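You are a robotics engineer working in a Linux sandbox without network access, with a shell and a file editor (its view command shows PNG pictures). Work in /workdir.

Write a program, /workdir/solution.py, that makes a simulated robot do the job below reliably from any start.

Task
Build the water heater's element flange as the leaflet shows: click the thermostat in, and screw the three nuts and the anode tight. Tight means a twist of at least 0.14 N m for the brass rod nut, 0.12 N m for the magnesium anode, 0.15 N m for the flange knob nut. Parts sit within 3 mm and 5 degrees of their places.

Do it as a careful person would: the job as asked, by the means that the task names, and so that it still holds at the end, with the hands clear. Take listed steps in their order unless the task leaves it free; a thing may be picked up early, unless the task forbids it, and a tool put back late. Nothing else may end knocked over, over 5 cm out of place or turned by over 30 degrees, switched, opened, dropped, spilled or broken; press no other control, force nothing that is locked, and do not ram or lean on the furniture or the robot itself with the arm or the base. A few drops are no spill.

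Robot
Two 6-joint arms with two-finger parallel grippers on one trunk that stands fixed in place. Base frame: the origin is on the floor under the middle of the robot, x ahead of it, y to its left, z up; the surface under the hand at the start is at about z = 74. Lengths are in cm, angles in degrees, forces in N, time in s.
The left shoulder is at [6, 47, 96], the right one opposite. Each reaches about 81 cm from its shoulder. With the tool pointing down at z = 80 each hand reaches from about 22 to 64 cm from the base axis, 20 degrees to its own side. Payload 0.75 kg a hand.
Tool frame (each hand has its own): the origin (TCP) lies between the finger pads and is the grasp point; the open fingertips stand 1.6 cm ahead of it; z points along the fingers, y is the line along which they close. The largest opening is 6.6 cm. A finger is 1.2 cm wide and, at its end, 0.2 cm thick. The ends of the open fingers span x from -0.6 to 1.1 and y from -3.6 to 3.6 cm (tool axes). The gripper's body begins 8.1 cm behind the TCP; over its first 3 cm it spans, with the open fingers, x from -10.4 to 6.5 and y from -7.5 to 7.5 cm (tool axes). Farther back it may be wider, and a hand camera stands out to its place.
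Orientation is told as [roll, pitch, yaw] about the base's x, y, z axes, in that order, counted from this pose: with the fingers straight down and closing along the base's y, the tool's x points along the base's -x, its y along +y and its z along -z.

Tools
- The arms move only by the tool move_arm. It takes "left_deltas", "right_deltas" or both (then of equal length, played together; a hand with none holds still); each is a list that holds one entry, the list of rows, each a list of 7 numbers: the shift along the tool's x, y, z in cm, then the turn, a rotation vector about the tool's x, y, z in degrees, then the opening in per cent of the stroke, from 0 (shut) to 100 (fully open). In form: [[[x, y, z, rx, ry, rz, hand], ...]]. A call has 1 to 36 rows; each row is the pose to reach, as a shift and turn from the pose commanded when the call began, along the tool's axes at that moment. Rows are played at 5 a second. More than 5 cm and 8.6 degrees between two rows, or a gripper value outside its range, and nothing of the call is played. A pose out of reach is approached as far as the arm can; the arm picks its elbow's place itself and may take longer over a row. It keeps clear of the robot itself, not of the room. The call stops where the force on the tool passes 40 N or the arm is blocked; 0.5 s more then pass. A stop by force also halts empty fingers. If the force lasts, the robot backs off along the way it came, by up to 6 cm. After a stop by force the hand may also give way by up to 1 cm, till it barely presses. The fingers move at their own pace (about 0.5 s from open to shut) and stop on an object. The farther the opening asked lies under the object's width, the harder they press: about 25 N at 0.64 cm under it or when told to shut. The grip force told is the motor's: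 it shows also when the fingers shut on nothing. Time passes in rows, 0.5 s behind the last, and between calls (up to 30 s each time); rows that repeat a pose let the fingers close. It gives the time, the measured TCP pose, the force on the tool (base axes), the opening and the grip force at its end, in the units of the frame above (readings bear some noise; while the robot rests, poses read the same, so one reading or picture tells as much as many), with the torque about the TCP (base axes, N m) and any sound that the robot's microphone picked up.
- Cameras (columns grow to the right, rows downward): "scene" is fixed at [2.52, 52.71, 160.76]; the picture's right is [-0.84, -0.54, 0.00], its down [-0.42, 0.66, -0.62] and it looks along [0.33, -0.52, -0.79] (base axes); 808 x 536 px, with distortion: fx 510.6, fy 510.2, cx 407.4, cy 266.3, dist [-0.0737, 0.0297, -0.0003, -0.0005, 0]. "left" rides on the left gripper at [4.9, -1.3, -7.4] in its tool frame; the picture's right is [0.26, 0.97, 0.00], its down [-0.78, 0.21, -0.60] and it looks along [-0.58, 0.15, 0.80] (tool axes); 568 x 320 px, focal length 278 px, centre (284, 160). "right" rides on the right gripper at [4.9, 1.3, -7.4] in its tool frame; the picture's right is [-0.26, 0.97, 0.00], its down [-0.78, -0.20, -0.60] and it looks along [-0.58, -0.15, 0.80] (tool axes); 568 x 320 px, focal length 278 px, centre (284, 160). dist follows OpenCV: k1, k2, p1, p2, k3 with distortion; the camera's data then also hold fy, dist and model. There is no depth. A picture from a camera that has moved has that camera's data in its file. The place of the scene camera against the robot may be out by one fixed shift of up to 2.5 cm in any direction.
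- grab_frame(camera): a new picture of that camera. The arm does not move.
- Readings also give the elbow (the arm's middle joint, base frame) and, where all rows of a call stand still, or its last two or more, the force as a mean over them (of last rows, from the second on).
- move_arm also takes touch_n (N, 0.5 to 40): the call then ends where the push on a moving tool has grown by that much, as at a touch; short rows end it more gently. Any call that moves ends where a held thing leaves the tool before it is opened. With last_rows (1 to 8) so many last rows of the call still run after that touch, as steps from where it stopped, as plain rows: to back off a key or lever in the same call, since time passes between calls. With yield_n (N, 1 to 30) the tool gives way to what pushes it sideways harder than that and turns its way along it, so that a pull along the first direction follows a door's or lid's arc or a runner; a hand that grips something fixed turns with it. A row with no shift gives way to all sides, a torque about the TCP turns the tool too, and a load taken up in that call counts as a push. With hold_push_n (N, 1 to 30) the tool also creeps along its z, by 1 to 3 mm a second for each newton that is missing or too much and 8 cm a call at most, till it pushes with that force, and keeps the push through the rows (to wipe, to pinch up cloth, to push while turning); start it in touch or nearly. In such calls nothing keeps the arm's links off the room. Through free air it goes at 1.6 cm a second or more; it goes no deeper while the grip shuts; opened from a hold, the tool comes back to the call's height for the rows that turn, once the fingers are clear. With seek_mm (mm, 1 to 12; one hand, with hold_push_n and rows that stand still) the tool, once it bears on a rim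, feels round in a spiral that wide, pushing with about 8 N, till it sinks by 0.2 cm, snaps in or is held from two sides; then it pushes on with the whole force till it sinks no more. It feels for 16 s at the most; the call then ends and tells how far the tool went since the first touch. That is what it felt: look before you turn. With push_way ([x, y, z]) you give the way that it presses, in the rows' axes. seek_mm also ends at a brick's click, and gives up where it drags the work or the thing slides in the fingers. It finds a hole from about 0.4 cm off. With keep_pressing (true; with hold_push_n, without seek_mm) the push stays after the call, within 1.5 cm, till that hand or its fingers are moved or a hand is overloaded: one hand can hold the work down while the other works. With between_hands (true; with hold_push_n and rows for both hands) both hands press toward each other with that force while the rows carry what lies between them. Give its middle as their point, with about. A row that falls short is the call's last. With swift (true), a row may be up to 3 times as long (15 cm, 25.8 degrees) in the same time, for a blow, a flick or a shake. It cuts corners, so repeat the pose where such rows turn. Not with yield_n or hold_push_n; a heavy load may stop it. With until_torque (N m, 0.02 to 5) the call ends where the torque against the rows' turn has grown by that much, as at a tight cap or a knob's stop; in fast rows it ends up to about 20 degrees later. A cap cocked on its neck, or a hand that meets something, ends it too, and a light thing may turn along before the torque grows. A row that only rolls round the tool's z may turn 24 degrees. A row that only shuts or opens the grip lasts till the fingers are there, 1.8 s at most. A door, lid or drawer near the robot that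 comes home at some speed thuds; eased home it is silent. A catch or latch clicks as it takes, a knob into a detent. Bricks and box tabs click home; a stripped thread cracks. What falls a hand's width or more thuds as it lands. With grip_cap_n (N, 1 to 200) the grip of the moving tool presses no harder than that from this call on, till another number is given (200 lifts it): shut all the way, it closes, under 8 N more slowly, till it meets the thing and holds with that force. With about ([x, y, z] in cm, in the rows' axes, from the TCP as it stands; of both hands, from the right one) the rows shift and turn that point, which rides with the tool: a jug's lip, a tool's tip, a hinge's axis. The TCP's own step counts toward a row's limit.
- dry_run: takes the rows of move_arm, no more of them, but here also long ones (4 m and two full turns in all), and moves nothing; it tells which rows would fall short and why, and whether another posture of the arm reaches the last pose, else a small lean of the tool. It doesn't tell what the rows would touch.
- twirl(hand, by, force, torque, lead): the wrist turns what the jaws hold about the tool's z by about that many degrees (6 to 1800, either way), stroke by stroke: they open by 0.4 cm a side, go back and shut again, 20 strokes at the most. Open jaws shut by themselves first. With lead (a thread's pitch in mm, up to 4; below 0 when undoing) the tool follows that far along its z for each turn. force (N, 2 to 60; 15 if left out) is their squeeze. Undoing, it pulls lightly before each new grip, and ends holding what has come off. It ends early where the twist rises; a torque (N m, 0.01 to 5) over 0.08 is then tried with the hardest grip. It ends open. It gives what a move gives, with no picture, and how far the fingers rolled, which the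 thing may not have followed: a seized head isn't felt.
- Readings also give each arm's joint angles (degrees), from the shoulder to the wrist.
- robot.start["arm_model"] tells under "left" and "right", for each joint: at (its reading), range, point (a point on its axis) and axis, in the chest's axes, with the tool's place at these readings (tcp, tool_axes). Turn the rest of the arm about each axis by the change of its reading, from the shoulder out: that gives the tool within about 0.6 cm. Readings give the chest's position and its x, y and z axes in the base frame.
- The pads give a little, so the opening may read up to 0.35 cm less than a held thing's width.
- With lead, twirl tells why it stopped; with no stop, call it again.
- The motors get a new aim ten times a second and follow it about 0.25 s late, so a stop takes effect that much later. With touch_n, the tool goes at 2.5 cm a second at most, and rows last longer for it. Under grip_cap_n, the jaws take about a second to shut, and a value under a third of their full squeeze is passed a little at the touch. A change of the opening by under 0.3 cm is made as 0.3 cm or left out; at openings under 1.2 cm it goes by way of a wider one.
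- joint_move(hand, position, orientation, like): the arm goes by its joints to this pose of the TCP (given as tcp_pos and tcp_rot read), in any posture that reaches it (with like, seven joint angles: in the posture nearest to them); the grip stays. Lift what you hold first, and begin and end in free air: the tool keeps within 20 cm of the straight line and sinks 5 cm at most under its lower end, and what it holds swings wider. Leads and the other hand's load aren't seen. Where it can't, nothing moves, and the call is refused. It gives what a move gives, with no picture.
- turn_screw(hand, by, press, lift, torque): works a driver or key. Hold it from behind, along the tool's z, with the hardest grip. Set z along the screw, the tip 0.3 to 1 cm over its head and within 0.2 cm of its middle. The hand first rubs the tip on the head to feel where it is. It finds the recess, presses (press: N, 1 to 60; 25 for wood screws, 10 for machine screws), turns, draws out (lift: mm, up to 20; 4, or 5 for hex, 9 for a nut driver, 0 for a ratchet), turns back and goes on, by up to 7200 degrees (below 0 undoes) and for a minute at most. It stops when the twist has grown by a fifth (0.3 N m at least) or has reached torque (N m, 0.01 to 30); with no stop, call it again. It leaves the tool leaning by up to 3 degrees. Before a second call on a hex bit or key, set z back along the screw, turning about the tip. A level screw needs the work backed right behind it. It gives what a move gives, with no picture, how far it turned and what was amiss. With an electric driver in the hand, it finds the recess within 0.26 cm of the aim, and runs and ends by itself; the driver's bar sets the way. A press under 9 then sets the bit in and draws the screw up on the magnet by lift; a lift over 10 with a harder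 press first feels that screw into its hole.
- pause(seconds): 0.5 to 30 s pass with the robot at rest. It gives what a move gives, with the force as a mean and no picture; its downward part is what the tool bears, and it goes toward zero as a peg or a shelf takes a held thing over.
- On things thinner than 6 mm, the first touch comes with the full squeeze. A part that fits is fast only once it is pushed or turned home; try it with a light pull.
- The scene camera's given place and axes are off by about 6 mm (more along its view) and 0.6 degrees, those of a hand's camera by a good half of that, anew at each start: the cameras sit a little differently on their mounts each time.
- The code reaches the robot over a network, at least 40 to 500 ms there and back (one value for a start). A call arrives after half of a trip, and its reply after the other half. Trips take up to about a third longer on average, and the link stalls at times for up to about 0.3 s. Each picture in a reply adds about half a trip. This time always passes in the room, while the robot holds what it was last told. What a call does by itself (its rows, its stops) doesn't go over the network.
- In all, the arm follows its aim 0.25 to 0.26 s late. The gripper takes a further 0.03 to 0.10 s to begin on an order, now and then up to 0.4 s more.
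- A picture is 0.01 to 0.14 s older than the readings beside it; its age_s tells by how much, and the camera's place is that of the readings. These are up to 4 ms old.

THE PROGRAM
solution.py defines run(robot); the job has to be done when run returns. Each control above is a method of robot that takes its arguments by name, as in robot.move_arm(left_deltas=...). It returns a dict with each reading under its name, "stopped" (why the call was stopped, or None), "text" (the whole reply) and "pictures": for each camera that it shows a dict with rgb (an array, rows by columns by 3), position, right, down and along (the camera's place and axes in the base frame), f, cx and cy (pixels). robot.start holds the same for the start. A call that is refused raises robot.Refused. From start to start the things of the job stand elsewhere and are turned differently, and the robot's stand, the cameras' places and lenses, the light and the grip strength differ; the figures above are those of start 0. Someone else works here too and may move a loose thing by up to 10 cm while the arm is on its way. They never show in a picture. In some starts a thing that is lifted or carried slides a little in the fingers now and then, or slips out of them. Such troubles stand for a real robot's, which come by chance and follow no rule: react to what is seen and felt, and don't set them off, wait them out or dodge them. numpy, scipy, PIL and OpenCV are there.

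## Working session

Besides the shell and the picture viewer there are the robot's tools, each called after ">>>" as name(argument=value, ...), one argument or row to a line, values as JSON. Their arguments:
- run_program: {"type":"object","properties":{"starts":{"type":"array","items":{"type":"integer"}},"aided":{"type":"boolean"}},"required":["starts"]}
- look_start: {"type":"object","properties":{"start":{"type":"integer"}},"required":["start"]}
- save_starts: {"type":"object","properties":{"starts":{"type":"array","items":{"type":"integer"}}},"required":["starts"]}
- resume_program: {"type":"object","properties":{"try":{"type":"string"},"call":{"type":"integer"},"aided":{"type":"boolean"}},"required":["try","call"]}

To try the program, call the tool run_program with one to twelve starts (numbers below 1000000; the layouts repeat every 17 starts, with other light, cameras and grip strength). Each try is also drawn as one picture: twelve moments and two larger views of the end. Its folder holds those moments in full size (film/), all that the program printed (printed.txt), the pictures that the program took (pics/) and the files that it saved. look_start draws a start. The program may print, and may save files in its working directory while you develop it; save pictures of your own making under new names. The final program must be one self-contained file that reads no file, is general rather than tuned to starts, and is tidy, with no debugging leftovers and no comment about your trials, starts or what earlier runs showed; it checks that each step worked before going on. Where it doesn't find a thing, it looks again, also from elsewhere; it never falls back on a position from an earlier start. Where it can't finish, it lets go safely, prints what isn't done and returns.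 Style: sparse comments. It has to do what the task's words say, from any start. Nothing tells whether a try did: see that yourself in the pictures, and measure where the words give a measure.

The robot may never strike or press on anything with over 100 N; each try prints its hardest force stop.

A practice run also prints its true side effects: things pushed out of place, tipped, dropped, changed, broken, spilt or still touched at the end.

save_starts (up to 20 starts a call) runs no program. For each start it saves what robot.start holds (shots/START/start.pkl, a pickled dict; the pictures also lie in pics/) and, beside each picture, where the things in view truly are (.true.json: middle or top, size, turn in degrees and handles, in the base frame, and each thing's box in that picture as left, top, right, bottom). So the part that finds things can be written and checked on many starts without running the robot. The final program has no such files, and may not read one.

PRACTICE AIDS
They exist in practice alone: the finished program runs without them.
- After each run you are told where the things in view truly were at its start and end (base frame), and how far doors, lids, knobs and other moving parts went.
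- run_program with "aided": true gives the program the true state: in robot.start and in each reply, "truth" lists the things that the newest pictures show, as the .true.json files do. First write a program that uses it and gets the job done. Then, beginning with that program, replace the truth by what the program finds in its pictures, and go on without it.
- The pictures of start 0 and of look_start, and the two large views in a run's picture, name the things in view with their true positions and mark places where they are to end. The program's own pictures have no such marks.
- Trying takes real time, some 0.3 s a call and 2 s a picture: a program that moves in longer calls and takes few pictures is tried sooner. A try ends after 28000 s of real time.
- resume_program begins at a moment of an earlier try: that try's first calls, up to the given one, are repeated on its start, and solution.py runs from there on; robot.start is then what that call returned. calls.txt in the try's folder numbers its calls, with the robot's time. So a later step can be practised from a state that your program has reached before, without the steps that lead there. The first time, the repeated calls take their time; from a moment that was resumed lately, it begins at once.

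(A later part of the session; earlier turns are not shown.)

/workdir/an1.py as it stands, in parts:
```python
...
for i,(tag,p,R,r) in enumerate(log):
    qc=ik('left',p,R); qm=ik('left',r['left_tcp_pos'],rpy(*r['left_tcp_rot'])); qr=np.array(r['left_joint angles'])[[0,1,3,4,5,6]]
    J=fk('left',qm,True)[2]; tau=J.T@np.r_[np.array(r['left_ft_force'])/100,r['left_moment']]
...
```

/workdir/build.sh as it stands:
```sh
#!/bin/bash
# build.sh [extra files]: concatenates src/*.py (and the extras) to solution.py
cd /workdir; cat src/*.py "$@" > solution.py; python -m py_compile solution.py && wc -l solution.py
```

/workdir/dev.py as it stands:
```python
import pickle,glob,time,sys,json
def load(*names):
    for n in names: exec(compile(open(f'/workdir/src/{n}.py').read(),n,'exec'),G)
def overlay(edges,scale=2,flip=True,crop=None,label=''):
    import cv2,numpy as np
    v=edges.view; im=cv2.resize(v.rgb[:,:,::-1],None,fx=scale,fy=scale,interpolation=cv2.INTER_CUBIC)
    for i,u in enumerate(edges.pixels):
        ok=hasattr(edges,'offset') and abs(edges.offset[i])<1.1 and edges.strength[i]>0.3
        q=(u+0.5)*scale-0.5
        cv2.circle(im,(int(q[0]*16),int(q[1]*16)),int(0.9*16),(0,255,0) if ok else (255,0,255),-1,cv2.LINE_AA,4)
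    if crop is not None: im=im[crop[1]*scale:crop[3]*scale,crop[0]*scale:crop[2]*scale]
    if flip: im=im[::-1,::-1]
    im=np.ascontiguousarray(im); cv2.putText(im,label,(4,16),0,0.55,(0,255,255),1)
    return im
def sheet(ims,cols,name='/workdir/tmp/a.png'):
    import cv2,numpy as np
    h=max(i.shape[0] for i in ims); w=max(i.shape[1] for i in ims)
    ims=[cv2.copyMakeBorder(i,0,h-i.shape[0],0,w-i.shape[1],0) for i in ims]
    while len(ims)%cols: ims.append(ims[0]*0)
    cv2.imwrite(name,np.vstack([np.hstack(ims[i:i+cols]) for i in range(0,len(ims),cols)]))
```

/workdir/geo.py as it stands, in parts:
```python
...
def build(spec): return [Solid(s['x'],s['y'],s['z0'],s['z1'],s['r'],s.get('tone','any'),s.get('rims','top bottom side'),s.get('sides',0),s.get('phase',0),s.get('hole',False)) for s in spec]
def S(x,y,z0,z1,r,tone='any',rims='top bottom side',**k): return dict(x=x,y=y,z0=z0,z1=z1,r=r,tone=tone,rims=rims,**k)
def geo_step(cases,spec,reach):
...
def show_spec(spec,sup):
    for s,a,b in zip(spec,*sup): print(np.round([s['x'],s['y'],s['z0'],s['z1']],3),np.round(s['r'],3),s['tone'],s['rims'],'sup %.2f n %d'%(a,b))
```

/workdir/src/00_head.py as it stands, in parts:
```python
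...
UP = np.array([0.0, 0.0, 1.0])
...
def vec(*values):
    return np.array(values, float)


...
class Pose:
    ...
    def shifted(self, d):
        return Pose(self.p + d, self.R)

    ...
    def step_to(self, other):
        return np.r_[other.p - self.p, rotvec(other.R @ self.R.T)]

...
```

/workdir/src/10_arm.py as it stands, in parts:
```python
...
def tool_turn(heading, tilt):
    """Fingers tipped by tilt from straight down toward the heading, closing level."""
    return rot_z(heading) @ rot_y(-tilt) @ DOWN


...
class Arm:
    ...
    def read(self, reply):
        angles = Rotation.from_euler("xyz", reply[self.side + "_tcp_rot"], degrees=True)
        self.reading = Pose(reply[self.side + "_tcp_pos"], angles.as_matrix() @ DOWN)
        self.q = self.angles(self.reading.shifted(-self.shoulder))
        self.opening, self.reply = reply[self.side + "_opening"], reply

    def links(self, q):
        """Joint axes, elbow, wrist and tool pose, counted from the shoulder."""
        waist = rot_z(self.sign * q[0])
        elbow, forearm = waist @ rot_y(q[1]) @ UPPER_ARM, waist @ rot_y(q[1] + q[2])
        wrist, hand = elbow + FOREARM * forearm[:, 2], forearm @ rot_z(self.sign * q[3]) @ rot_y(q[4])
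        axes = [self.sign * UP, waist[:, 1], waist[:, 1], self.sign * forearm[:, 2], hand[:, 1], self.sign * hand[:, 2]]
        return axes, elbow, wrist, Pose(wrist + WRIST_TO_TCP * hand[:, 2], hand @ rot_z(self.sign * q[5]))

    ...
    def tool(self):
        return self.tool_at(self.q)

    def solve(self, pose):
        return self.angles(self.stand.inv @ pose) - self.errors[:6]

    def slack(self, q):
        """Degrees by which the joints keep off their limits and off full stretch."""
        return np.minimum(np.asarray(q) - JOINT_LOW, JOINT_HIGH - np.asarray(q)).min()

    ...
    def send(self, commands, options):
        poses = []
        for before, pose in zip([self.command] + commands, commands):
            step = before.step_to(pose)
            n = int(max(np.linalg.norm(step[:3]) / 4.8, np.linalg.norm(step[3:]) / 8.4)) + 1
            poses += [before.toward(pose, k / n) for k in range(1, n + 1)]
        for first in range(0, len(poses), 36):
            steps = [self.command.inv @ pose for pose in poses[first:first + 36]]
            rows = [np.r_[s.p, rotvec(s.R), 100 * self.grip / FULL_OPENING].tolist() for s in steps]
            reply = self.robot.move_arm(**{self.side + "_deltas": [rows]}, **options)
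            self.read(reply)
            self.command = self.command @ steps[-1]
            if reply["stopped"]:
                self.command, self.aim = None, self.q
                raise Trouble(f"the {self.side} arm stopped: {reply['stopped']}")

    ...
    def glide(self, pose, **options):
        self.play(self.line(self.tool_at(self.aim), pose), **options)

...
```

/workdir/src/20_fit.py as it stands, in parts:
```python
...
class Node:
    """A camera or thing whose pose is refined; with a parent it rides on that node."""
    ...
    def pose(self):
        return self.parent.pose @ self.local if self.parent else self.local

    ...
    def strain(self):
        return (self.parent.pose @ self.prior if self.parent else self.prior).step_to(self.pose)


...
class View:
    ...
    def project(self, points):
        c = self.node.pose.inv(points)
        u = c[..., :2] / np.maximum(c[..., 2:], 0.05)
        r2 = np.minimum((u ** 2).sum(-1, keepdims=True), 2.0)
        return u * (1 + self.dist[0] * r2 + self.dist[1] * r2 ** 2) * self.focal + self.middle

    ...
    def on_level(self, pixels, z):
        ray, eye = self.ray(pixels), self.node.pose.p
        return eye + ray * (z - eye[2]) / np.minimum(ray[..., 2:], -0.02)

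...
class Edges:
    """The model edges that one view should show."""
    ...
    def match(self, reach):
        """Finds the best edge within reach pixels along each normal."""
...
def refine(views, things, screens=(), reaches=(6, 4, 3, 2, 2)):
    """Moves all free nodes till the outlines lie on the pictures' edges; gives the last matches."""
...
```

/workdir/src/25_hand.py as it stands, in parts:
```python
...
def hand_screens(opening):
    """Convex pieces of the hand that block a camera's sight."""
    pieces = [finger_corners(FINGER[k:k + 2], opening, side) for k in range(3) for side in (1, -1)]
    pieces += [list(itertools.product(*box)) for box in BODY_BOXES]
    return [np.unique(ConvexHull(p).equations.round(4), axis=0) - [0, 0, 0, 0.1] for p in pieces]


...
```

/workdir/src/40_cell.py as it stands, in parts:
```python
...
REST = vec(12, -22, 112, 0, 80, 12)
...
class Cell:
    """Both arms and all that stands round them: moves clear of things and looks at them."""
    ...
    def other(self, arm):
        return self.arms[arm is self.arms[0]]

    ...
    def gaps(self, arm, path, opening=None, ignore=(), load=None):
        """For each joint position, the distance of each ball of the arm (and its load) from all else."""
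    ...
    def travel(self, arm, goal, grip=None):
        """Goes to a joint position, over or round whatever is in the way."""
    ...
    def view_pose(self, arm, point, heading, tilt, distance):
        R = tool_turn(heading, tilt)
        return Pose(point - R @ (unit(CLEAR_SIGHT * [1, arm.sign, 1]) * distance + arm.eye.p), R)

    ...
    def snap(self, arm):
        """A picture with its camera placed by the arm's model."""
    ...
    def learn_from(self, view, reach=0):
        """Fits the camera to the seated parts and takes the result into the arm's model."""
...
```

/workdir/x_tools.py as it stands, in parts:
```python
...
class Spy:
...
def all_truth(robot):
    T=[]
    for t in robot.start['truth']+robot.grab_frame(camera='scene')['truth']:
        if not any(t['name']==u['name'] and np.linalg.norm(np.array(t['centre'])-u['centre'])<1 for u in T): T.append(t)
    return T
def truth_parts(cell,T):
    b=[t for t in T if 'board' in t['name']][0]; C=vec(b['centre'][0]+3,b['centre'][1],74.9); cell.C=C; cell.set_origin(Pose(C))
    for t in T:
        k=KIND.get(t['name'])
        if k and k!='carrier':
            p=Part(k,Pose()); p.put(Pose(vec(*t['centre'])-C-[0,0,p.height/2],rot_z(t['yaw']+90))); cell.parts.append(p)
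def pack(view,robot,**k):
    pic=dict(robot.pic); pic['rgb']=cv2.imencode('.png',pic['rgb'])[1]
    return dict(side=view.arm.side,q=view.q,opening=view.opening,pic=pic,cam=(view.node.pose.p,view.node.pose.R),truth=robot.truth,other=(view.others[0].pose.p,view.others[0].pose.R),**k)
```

```bash
cd /workdir && python - <<'E'
p='/workdir/src/10_arm.py'; s=open(p).read()
s=s.replace('''            steps = [self.command.inv @ pose for pose in poses[first:first + 36]]
''','''            steps = [self.command.inv @ pose for pose in poses[first:first + 36]]
''').replace("self.command = self.command @ steps[-1]","self.command = poses[first + len(rows) - 1]"); open(p,'w').write(s)
E
cat > x_set.py <<'E'
def run(robot):
    robot=Spy(robot); cell=Cell(robot); truth_parts(cell,all_truth(robot))
    for arm in cell.arms: arm.glide(arm.tool.shifted(UP*max(0.1,30-arm.tool.p[2])))
    for arm in cell.arms: cell.travel(arm,REST)
    arm=cell.arms[0]; s=arm.sign
    P=Pose(vec(0,6,22),tool_turn(s*45,42)); goal=arm.solve(P)
    cell.travel(arm,goal); arm.sag=np.zeros(6); arm.friction=np.zeros(6)
    def cmd(qs):
        arm.send([arm.links(q)[3].shifted(arm.shoulder) for q in qs],{}); arm.aim=qs[-1]
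    def rep(tag):
        j=np.array(arm.reply['left_joint angles'])[[0,1,3,4,5,6]]; a=P.step_to(arm.tool); q=arm.q
        v=cell.snap(arm); cell.learn_from(v,40) if 0 else None
        print(tag,'j',j-arm.aim,'tool',a,'| cam',arm.q-arm.aim,P.step_to(arm.tool))
    one=np.ones(6)
    for k in range(6):
        cmd([goal-one*2.2]*3+[goal-one*x for x in [1.3,.6,0,0,0]]); rep('mid')
    for k in range(3):
        cmd([goal]*3); rep('stay')
    for k in range(2):
        arm.read(robot.pause(seconds=2)); rep('pause')
    for k in range(1,7):
        cmd([goal+one*0.1*k]); rep('step')
E
./build.sh x_tools.py x_set.py
```

```text
893 solution.py
```

>>> run_program(
  starts=[6],
  aided=true,
)

```text
start 6: the program ran to its end; ended at 45 s after 42 calls; force stops 0; side effects: none; picture: runs/010_start6/film.png
truly, at the start (base frame, cm): ceramic element block middle [24.4, 22.1, 76.2], turned 90.0 degrees; ceramic element block middle [25.9, 40.1, 76.2], turned 65.0 degrees; ceramic element block middle [32.6, 7.9, 76.2], turned -170.0 degrees; ceramic element block middle [48.8, 34.4, 76.2], turned 88.0 degrees; ceramic element block middle [39.9, 37.9, 76.2], turned 73.0 degrees; sheathed flange middle [45.5, -19.0, 82.7], turned -90.0 degrees; flange gasket middle [39.6, -37.0, 75.5], turned 143.0 degrees; stem thermostat middle [34.5, 36.5, 81.1], turned -90.0 degrees; brass rod nut middle [39.1, 31.6, 75.6], turned 173.0 degrees; flange knob nut middle [19.3, -2.8, 75.2], turned -92.0 degrees; flange knob nut middle [29.4, -4.7, 76.1], turned 131.0 degrees; magnesium anode middle [50.5, -33.5, 84.2], turned -90.0 degrees; element carrier middle [43.5, 2.5, 83.8], turned -90.0 degrees; heater flange work board middle [40.5, 2.5, 76.7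], turned -90.0 degrees; element flange leaflet middle [70.9, -2.0, 87.3], turned -92.0 degrees
truly, at the end (base frame, cm): ceramic element block middle [24.4, 22.1, 76.2], turned 90.0 degrees; ceramic element block middle [25.9, 40.1, 76.2], turned 65.0 degrees; ceramic element block middle [32.6, 7.9, 76.2], turned -170.0 degrees; ceramic element block middle [48.8, 34.4, 76.2], turned 88.0 degrees; ceramic element block middle [39.9, 37.9, 76.2], turned 73.0 degrees; sheathed flange middle [45.5, -19.0, 82.7], turned -90.0 degrees; flange gasket middle [39.6, -37.0, 75.5], turned 143.0 degrees; flange knob nut middle [19.3, -2.8, 75.2], turned -92.0 degrees; flange knob nut middle [29.4, -4.7, 76.1], turned 131.0 degrees; magnesium anode middle [50.5, -33.5, 84.2], turned -90.0 degrees; element carrier middle [43.5, 2.5, 83.8], turned -90.0 degrees; heater flange work board middle [40.5, 2.5, 76.7], turned -90.0 degrees; element flange leaflet middle [70.9, -2.0, 87.3], turned -92.0 degrees
 [ 0.08  0.01 -0.4   0.39  0.18  0.03] | cam [-0.07  0.39  0.15  0.04 -0.14 -0.08] [ 0.02  0.06 -0.44  0.31  0.27  0.02]
mid j [-0.3   0.2  -0.09  0.42  0.18 -0.52] tool [ 0.13  0.13 -0.16  0.09  0.19  0.03] | cam [-0.3   0.15  0.17  0.69 -0.16 -0.71] [ 0.1   0.16 -0.23  0.02  0.23  0.05]
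mid j [-0.    0.6  -0.09 -0.08 -0.12 -0.02] tool [ 0.03 -0.05 -0.51  0.28  0.28  0.  ] | cam [-0.06  0.54  0.22  0.32 -0.4  -0.3 ] [ 0.01  0.   -0.57  0.2   0.31 -0.05]
mid j [-0.1   0.3   0.21  0.12 -0.02 -0.12] tool [ 0.    0.13 -0.49  0.35  0.35  0.1 ] | cam [-0.16  0.28  0.54  0.36 -0.32 -0.3 ] [-0.05  0.19 -0.57  0.27  0.45  0.07]
stay j [-0.1   0.3   0.31  0.12 -0.02 -0.12] tool [-0.02  0.14 -0.54  0.42  0.42  0.1 ] | cam [-0.15  0.29  0.59  0.35 -0.32 -0.29] [-0.08  0.2  -0.62  0.31  0.49  0.07]
stay j [-0.1   0.4   0.31  0.12 -0.02 -0.12] tool [-0.04  0.12 -0.58  0.37  0.48  0.03] | cam [-0.15  0.29  0.58  0.41 -0.23 -0.34] [-0.09  0.21 -0.63  0.36  0.56  0.06]
stay j [-0.1   0.4   0.31  0.12 -0.02 -0.12] tool [-0.06  0.13 -0.61  0.44  0.55  0.03] | cam [-0.14  0.31  0.61  0.4  -0.23 -0.32] [-0.11  0.21 -0.67  0.39  0.6   0.06]
pause j [-0.1   0.4   0.41  0.12 -0.02 -0.12] tool [-0.09  0.18 -0.68  0.51  0.62  0.03] | cam [-0.12  0.34  0.68  0.36 -0.26 -0.25] [-0.13  0.23 -0.74  0.43  0.65  0.08]
pause j [-0.1   0.4   0.41  0.12 -0.02 -0.12] tool [-0.12  0.18 -0.74  0.58  0.69  0.03] | cam [-0.12  0.36  0.72  0.37 -0.25 -0.25] [-0.15  0.24 -0.79  0.48  0.7   0.07]
step j [-0.1   0.3   0.51 -0.28 -0.02  0.18] tool [-0.19  0.2  -0.85  0.65  0.76  0.23] | cam [-0.11  0.3   0.72 -0.01 -0.32  0.07] [-0.23  0.23 -0.9   0.58  0.83  0.17]
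step j [-0.2   0.3   0.41 -0.08 -0.02  0.08] tool [-0.27  0.22 -0.94  0.63  1.06  0.34] | cam [-0.24  0.18  0.68  0.28 -0.23 -0.17] [-0.31  0.27 -0.98  0.57  1.19  0.26]
step j [-0.1   0.2   0.31 -0.18 -0.12  0.18] tool [-0.35  0.13 -0.97  0.59  1.24  0.2 ] | cam [-0.15  0.1   0.62  0.04 -0.35  0.04] [-0.43  0.17 -1.01  0.54  1.26  0.24]
step j [-0.2   0.2   0.41 -0.48 -0.02  0.28] tool [-0.48  0.25 -1.24  1.    1.55  0.37] | cam [-0.22  0.08  0.71 -0.27 -0.23  0.18] [-0.53  0.29 -1.27  0.92  1.58  0.32]
step j [-0.2   0.2   0.41  0.42 -0.12 -0.62] tool [-0.68  0.13 -1.41  0.92  1.9   0.01] | cam [-0.26  0.19  0.69  0.65 -0.35 -0.79] [-0.71  0.17 -1.52  0.88  2.03  0.02]
step j [-0.3   0.2   0.31  0.52 -0.22 -0.72] tool [-0.69  0.09 -1.49  0.83  2.13  0.21] | cam [-0.35  0.16  0.58  0.85 -0.44 -0.92] [-0.74  0.14 -1.58  0.75  2.25  0.12]
```

```bash
cd /workdir
cat > devl.py <<'E'
import dev,glob,os; from dev import *; dev.G=globals(); load(*[os.path.basename(f)[:-3] for f in sorted(glob.glob('/workdir/src/*.py'))]); exec(open('/workdir/x_tools.py').read())
def unpack(e,sigma=None):
    pic=dict(e['pic']); pic['rgb']=cv2.imdecode(pic['rgb'],1); v=View(pic,Node(Pose(*e['cam']),sigma))
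    v.others=[Node(Pose(*e['other']),screens=hand_screens(e.get('other_opening',6.6)))]; v.e=e; v.opening=e['opening']
    if 'eye' in e: v.hand=Node(Pose(*e['eye']).inv,parent=v.node,screens=hand_screens(e['opening']))
    return v
E
sed -i "s/other=(view.others\[0\].pose.p,view.others\[0\].pose.R),/other=(view.others[0].pose.p,view.others[0].pose.R),eye=(view.arm.eye.p,view.arm.eye.R),/" x_tools.py
cat > t2.py <<'E'
from devl import *
D=pickle.load(open('runs/008_start6/log.pkl','rb')); ims=[]
for i,e in enumerate(D['log']):
    if e['kind']!='cal':
        v=unpack(e); im=v.rgb[:,:,::-1].copy(); cv2.putText(im,str(i),(4,16),0,0.6,(0,255,0),1)
        if e['kind']=='plat':
            for z,c in ((8.4,(0,0,255)),):
                for u in v.project(np.array([(18-43.5,y,z) for y in range(-50,50,2)])): cv2.circle(im,tuple(np.clip(u,-99,999).astype(int).tolist()),1,c,-1)
        ims.append(im)
sheet(ims,3)
E
python t2.py
```

```text
(no output)
```

View /workdir/tmp/a.png

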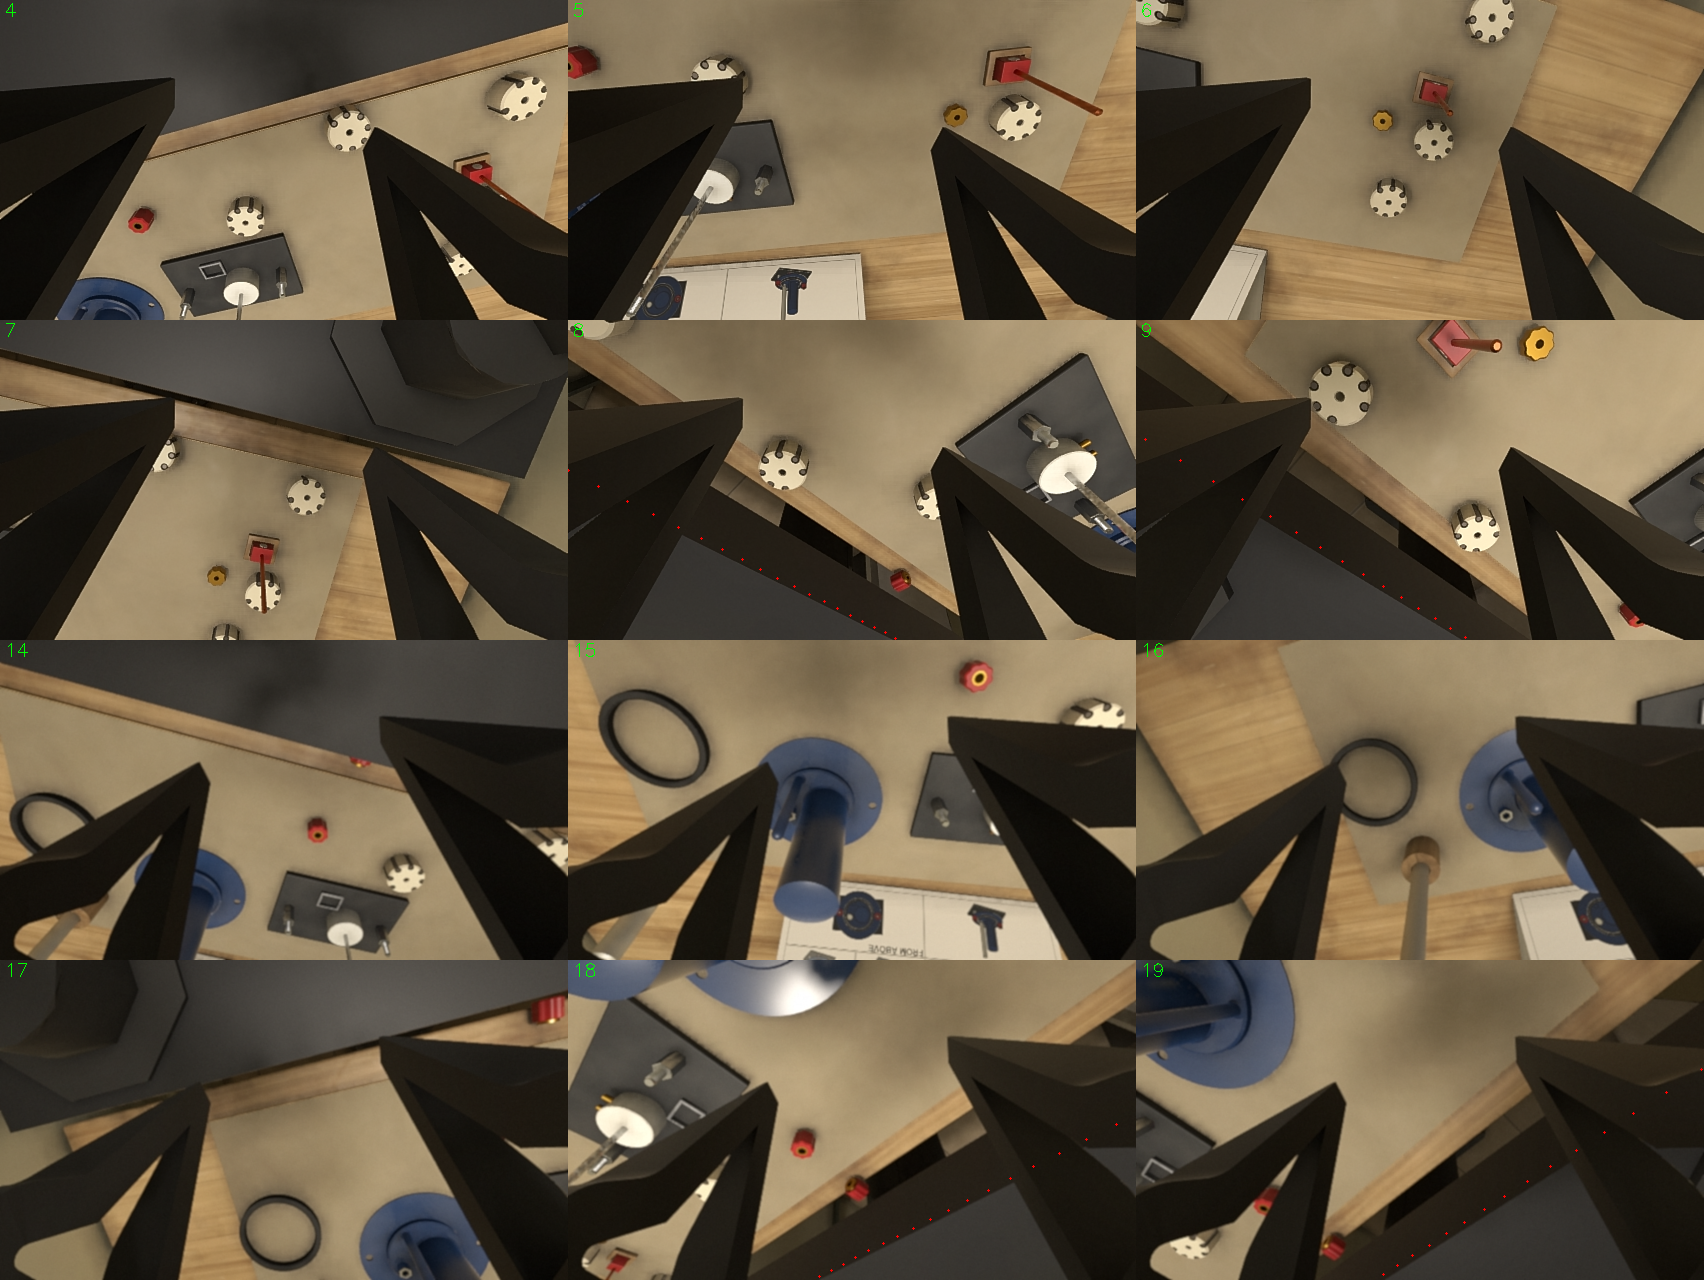

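```bash
cd /workdir && cat > t2.py <<'E'
from devl import *
D=pickle.load(open('runs/008_start6/log.pkl','rb'))
pts={4:[(200,95),(500,13)],14:[(100,48),(340,111)],8:[(130,228),(270,306)],18:[(300,295),(420,232)],9:[(160,218),(300,303)],17:[(260,120),(370,93)]}
for z in (7,8.4,10):
    print(z,{i:(unpack(D['log'][i]).on_level(np.array(p,float),z)[:,0]+43.5).round(1).tolist() for i,p in pts.items()})
E
python t2.py
cat > x_geo.py <<'E'
def start_up(robot):
    cell=Cell(robot); truth_parts(cell,all_truth(robot))
    for arm in cell.arms: arm.glide(arm.tool.shifted(UP*max(0.1,30-arm.tool.p[2])))
    for arm in cell.arms: cell.travel(arm,REST)
    for arm in cell.arms:
        s=arm.sign
        for pt,h,tl,d in [(vec(0,0,3),s*45,5,36),(vec(0,0,5),s*5,20,30),(vec(0,0,6),s*90,15,30),(vec(0,0,8),s*45,45,22),(vec(0,0,3),s*30,20,20),(vec(-6,0,0),s*140,0,32)]:
            q=arm.solve(cell.view_pose(arm,pt,h,tl,d))
            if arm.slack(q)<0 or cell.gaps(arm,[q]).min()<2: continue
            cell.travel(arm,q); cell.learn_from(cell.snap(arm),40 if arm.doubt[6,6]>0.5 else 10)
        cell.travel(arm,REST)
    return cell
E
cat x_geo.py >> x_tools.py
cat > x_geo.py <<'E'
def run(robot):
    robot=Spy(robot); cell=start_up(robot); log=[]
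    cell.parts+=[]
    seen=set()
    for part in cell.parts[1:]:
        if part.kind in seen and part.kind!='knob': continue
        seen.add(part.kind); arm=cell.arms[int(part.pose.p[1]<0)]; cell.travel(cell.other(arm),REST)
        n=0; want={'flange':12,'anode':7}.get(part.kind,7)
        for k in range(3000):
            d=cell.random.uniform(*{'flange':(16,26),'anode':(14,24),'gasket':(13,20),'thermostat':(11,19)}.get(part.kind,(10.5,13)))
            pt=part.pose([0,0,min(part.height*0.5,cell.random.choice([3,7]))])
            q=arm.solve(cell.view_pose(arm,pt,cell.random.uniform(-180,180),(-15,50,10,40,25,-5,45)[n%7]+cell.random.normal()*6,d))
            if arm.slack(q)<0 or cell.gaps(arm,[q]).min()<1.5: continue
            try: cell.travel(arm,q)
            except Trouble as e: print(e); continue
            v=cell.snap(arm); cell.learn_from(v); log.append(pack(v,robot,kind=part.kind,pose=(part.pose.p,part.pose.R))); n+=1
            if n>=want: break
    pickle.dump(dict(log=log,C=cell.C),open('log.pkl','wb'))
    print('calls',robot.n,robot.last.get('t'),len(log))
E
./build.sh x_tools.py x_geo.py
```

```text
7 {4: [15.8, 16.0], 14: [17.8, 17.7], 8: [14.7, 13.0], 18: [15.4, 15.8], 9: [16.3, 16.4], 17: [18.6, 18.7]}
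8.4 {4: [15.5, 15.7], 14: [17.5, 17.4], 8: [16.7, 15.1], 18: [17.4, 17.8], 9: [17.6, 17.6], 17: [18.6, 18.7]}
10 {4: [15.3, 15.5], 14: [17.0, 16.9], 8: [19.0, 17.6], 18: [19.7, 20.0], 9: [19.0, 19.1], 17: [18.5, 18.6]}
902 solution.py
```

>>> run_program(
  starts=[0],
  aided=true,
)

```text
start 0: the program ran to its end; ended at 289 s after 101 calls; force stops 0; side effects: none; picture: runs/011_start0/film.png
truly, at the start (base frame, cm): ceramic element block middle [56.4, 29.4, 76.2], turned 129.0 degrees; ceramic element block middle [23.7, 3.9, 76.2], turned -37.0 degrees; ceramic element block middle [28.7, 36.1, 76.2], turned -136.0 degrees; ceramic element block middle [53.0, 20.3, 76.2], turned 147.0 degrees; ceramic element block middle [46.0, 40.2, 76.2], turned 49.0 degrees; sheathed flange middle [45.5, -19.0, 82.7], turned -90.0 degrees; flange gasket middle [32.8, -39.6, 75.5], turned -108.0 degrees; stem thermostat middle [34.5, 36.5, 81.1], turned -90.0 degrees; brass rod nut middle [45.9, 28.6, 75.6], turned 14.0 degrees; flange knob nut middle [24.8, -14.8, 76.1], turned 125.0 degrees; flange knob nut middle [32.5, -25.7, 76.1], turned -97.0 degrees; magnesium anode middle [50.5, -33.5, 84.2], turned -90.0 degrees; element carrier middle [43.5, 2.5, 83.8], turned -90.0 degrees; heater flange work board middle [40.5, 2.5, 76.7], turned -90.0 degrees
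truly, at the end (base frame, cm): ceramic element block middle [56.4, 29.4, 76.2], turned 129.0 degrees; ceramic element block middle [23.7, 3.9, 76.2], turned -37.0 degrees; ceramic element block middle [53.0, 20.3, 76.2], turned 147.0 degrees; ceramic element block middle [46.0, 40.2, 76.2], turned 49.0 degrees; sheathed flange middle [45.5, -19.0, 82.7], turned -90.0 degrees; flange gasket middle [32.8, -39.6, 75.5], turned -108.0 degrees; brass rod nut middle [45.9, 28.6, 75.6], turned 14.0 degrees; flange knob nut middle [24.8, -14.8, 76.1], turned 125.0 degrees; flange knob nut middle [32.5, -25.7, 76.1], turned -97.0 degrees; magnesium anode middle [50.5, -33.5, 84.2], turned -90.0 degrees; element carrier middle [43.5, 2.5, 83.8], turned -90.0 degrees; heater flange work board middle [40.5, 2.5, 76.7], turned -90.0 degrees; element flange leaflet middle [74.3, 0.0, 87.3], turned -101.0 degrees
calls 101 None 30
```

```bash
cd /workdir && cat > t2.py <<'E'
from devl import *
D=pickle.load(open('runs/011_start0/log.pkl','rb')); ims=[]
for i,e in enumerate(D['log']):
    v=unpack(e); im=np.ascontiguousarray(v.rgb[::-1,::-1,::-1][40:,120:450]); cv2.putText(im,str(i)+e['kind'],(4,16),0,0.6,(0,255,0),1); ims.append(im)
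sheet(ims,6)
E
python t2.py; cat runs/011_start0/printed.txt
```

```text
calls 101 None 30
```

View /workdir/tmp/a.png

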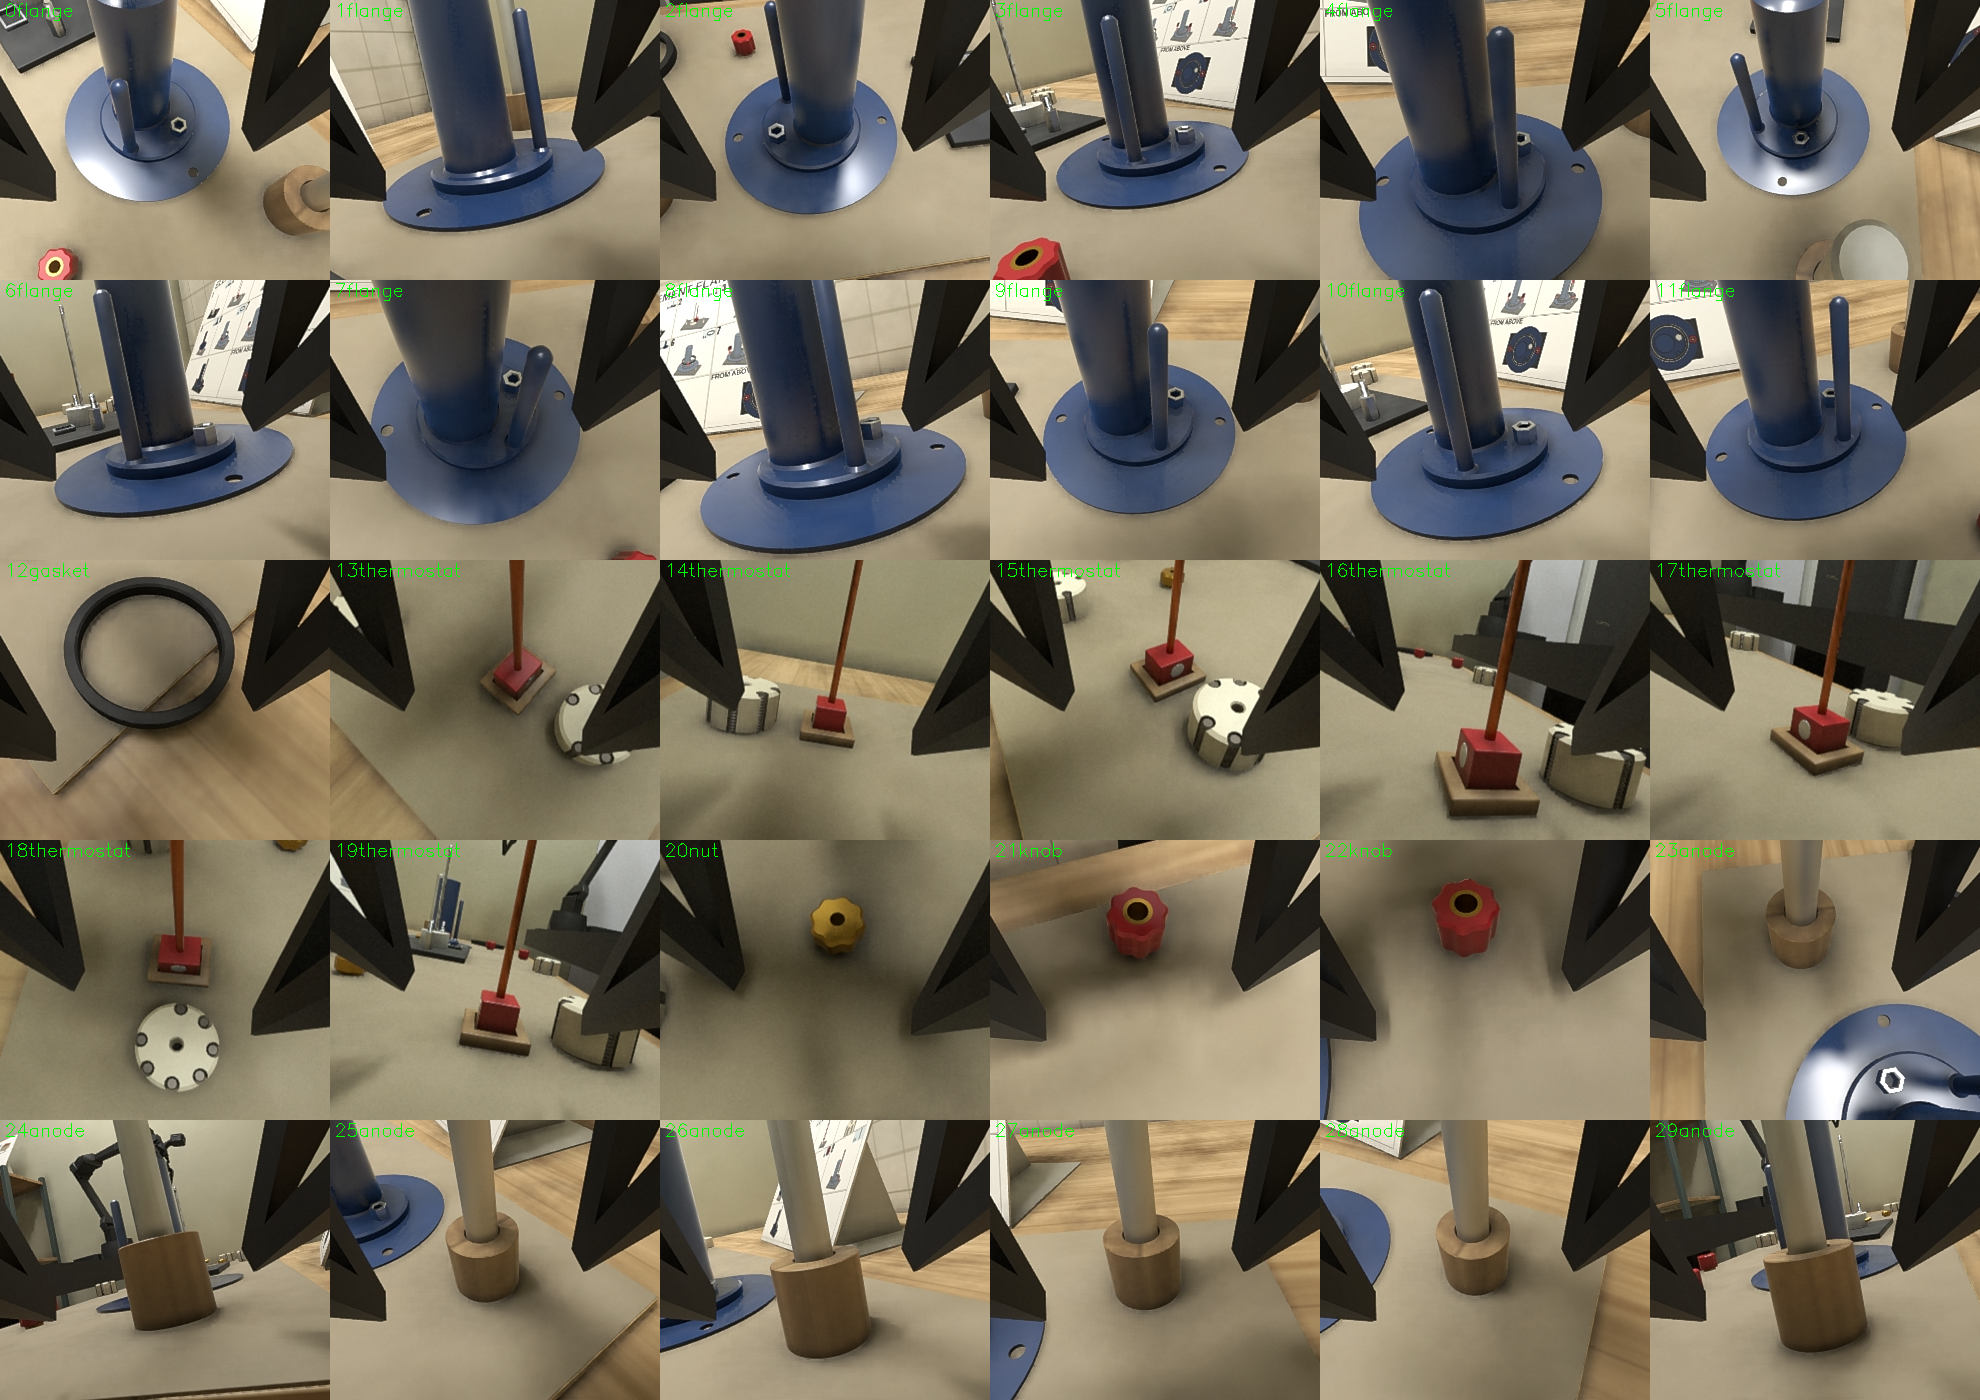

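```bash
cd /workdir && cat > t3.py <<'E'
from devl import *
exec(open('geo.py').read())
np.set_printoptions(precision=3)
D=pickle.load(open('runs/011_start0/log.pkl','rb'))
SP={'flange':[S(0,0,0,0.25,8.15,'blue',fix='x y'),S(0,0,0.3,1.1,4.5,'any','top face',fix='x y'),S(0,1.2,1.2,15.4,2.7,'any','top side',fix='z0'),S(-3.42,-2,1.2,11,0.55,'any','side',fix='z0 z1'),
  S(1.5,-2.9,1.2,2.0,0.8,'light','top face',sides=6,phase=0),S(1.5,-2.9,1.2,2.0,0.4,'dark','top',hole=True),S(0,7,0,0.25,0.45,'any','top',hole=True),S(0,-7,0,0.25,0.45,'any','top',hole=True)],
 'thermostat':[S(0,0,0,2.2,(1.0,1.3),'red','top side',fix='x y z0'),S(0,0,2.2,12.4,0.25,'red','top side',fix='z0'),S(0,0,0,0.7,(1.7,2.0),'any','top bottom side face',fix='z0')],
 'anode':[S(0,0,4.5,18.4,1.05,'any','top side',fix='z0'),S(0,0,0,4.5,2.3,'red','top bottom side',fix='x y')],
 'gasket':[S(0,0,0,1.2,5.6,'dark',fix='x y z0 z1'),S(0,0,0,1.2,4.7,'light','top',hole=True,fix='x y z0 z1')],
 'knob':[S(0,0,0.3,2.3,1.25,'red',fix='x y z1'),S(0,0,0,2.4,0.4,'dark','top',hole=True,fix='x y z1')],
 'nut':[S(0,0,0.2,1.35,1.2,'brass',fix='x y z1 z0'),S(0,0,0,1.4,0.33,'dark','top',hole=True,fix='x y z1')]}
ims=[]
for kind in sys.argv[1:]:
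    spec=SP[kind]; cases=[]
    for e in D['log']:
        if e['kind']==kind:
            v=unpack(e,[.12,.12,.12,.15,.15,.15]); th=Node(Pose(*e['pose']),None,solids=build(spec)); cases.append((v,[th],[v.hand],th)); refine([v],[th],[v.hand],(8,6,4))
    for reach in (8,8,6,6,4,4,3,3,2,2,2):
        sup=geo_step(cases,spec,reach)
        for v,th,sc,_ in cases: refine([v],th,sc,(3,2))
    print(kind); show_spec(spec,sup); print(np.array([c[0].node.strain() for c in cases]).mean(0),np.array([c[0].node.strain() for c in cases]).std(0))
    for v,th,sc,_ in cases[:{'flange':4}.get(kind,2)]: ims.append(overlay(Edges(v,th,sc).match(2),2,crop=(150,0,420,260)))
sheet(ims,4)
E
python t3.py flange thermostat anode gasket knob nut
```

```text
flange
[ 0.    -0.     0.256  0.176] 8.207 blue top bottom side sup 0.93 n 1027
[-0.     0.     0.3    1.181] 4.526 any top face sup 0.48 n 710
[ 0.001  1.202  1.2   15.175] 2.634 any top side sup 0.85 n 1179
[-3.381 -1.995  1.2   11.   ] 0.538 any side sup 0.87 n 982
[ 1.215 -3.099  1.2    2.301] 0.815 light top face sup 0.84 n 127
[ 1.209 -3.122  1.2    2.318] 0.411 dark top sup 0.87 n 105
[-0.015  6.991  0.     0.242] 0.448 any top sup 0.91 n 83
[-0.005 -7.009  0.     0.25 ] 0.457 any top sup 0.87 n 115
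[ 0.005  0.06   0.002  0.008 -0.019  0.004] [0.027 0.042 0.025 0.025 0.033 0.03 ]
thermostat
[-0.     0.     0.     2.138] [0.967 1.274] red top side sup 0.87 n 212
[-0.002 -0.004  2.2   12.378] 0.233 red top side sup 0.80 n 762
[0.004 0.014 0.    0.626] [1.739 2.028] any top bottom side face sup 0.75 n 547
[ 0.084 -0.067 -0.003 -0.039 -0.023  0.003] [0.059 0.026 0.022 0.044 0.07  0.042]
anode
[ 0.01  -0.001  4.5   18.4  ] 1.046 any top side sup 0.89 n 601
[-0.    -0.    -0.061  4.372] 2.384 red top bottom side sup 0.53 n 608
[ 0.03   0.048 -0.001  0.003 -0.028 -0.004] [0.051 0.017 0.016 0.018 0.021 0.027]
gasket
[0.  0.  0.  1.2] 5.578 dark top bottom side sup 0.95 n 128
[-0.  -0.   0.   1.2] 4.781 light top sup 0.32 n 112
[ 0.044  0.06   0.06   0.052 -0.052  0.003] [0. 0. 0. 0. 0. 0.]
knob
[-0.     0.     0.429  2.3  ] 1.195 red top bottom side sup 0.52 n 140
[ 0.  -0.   0.   2.4] 0.419 dark top sup 0.83 n 33
[ 0.054  0.089 -0.032  0.028 -0.02  -0.007] [0.013 0.026 0.013 0.007 0.002 0.014]
nut
[ 0.   -0.    0.2   1.35] 1.143 brass top bottom side sup 0.54 n 53
[-0.   0.   0.   1.4] 0.312 dark top sup 0.99 n 11
[ 0.087 -0.084  0.041 -0.032 -0.022  0.016] [0. 0. 0. 0. 0. 0.]
```

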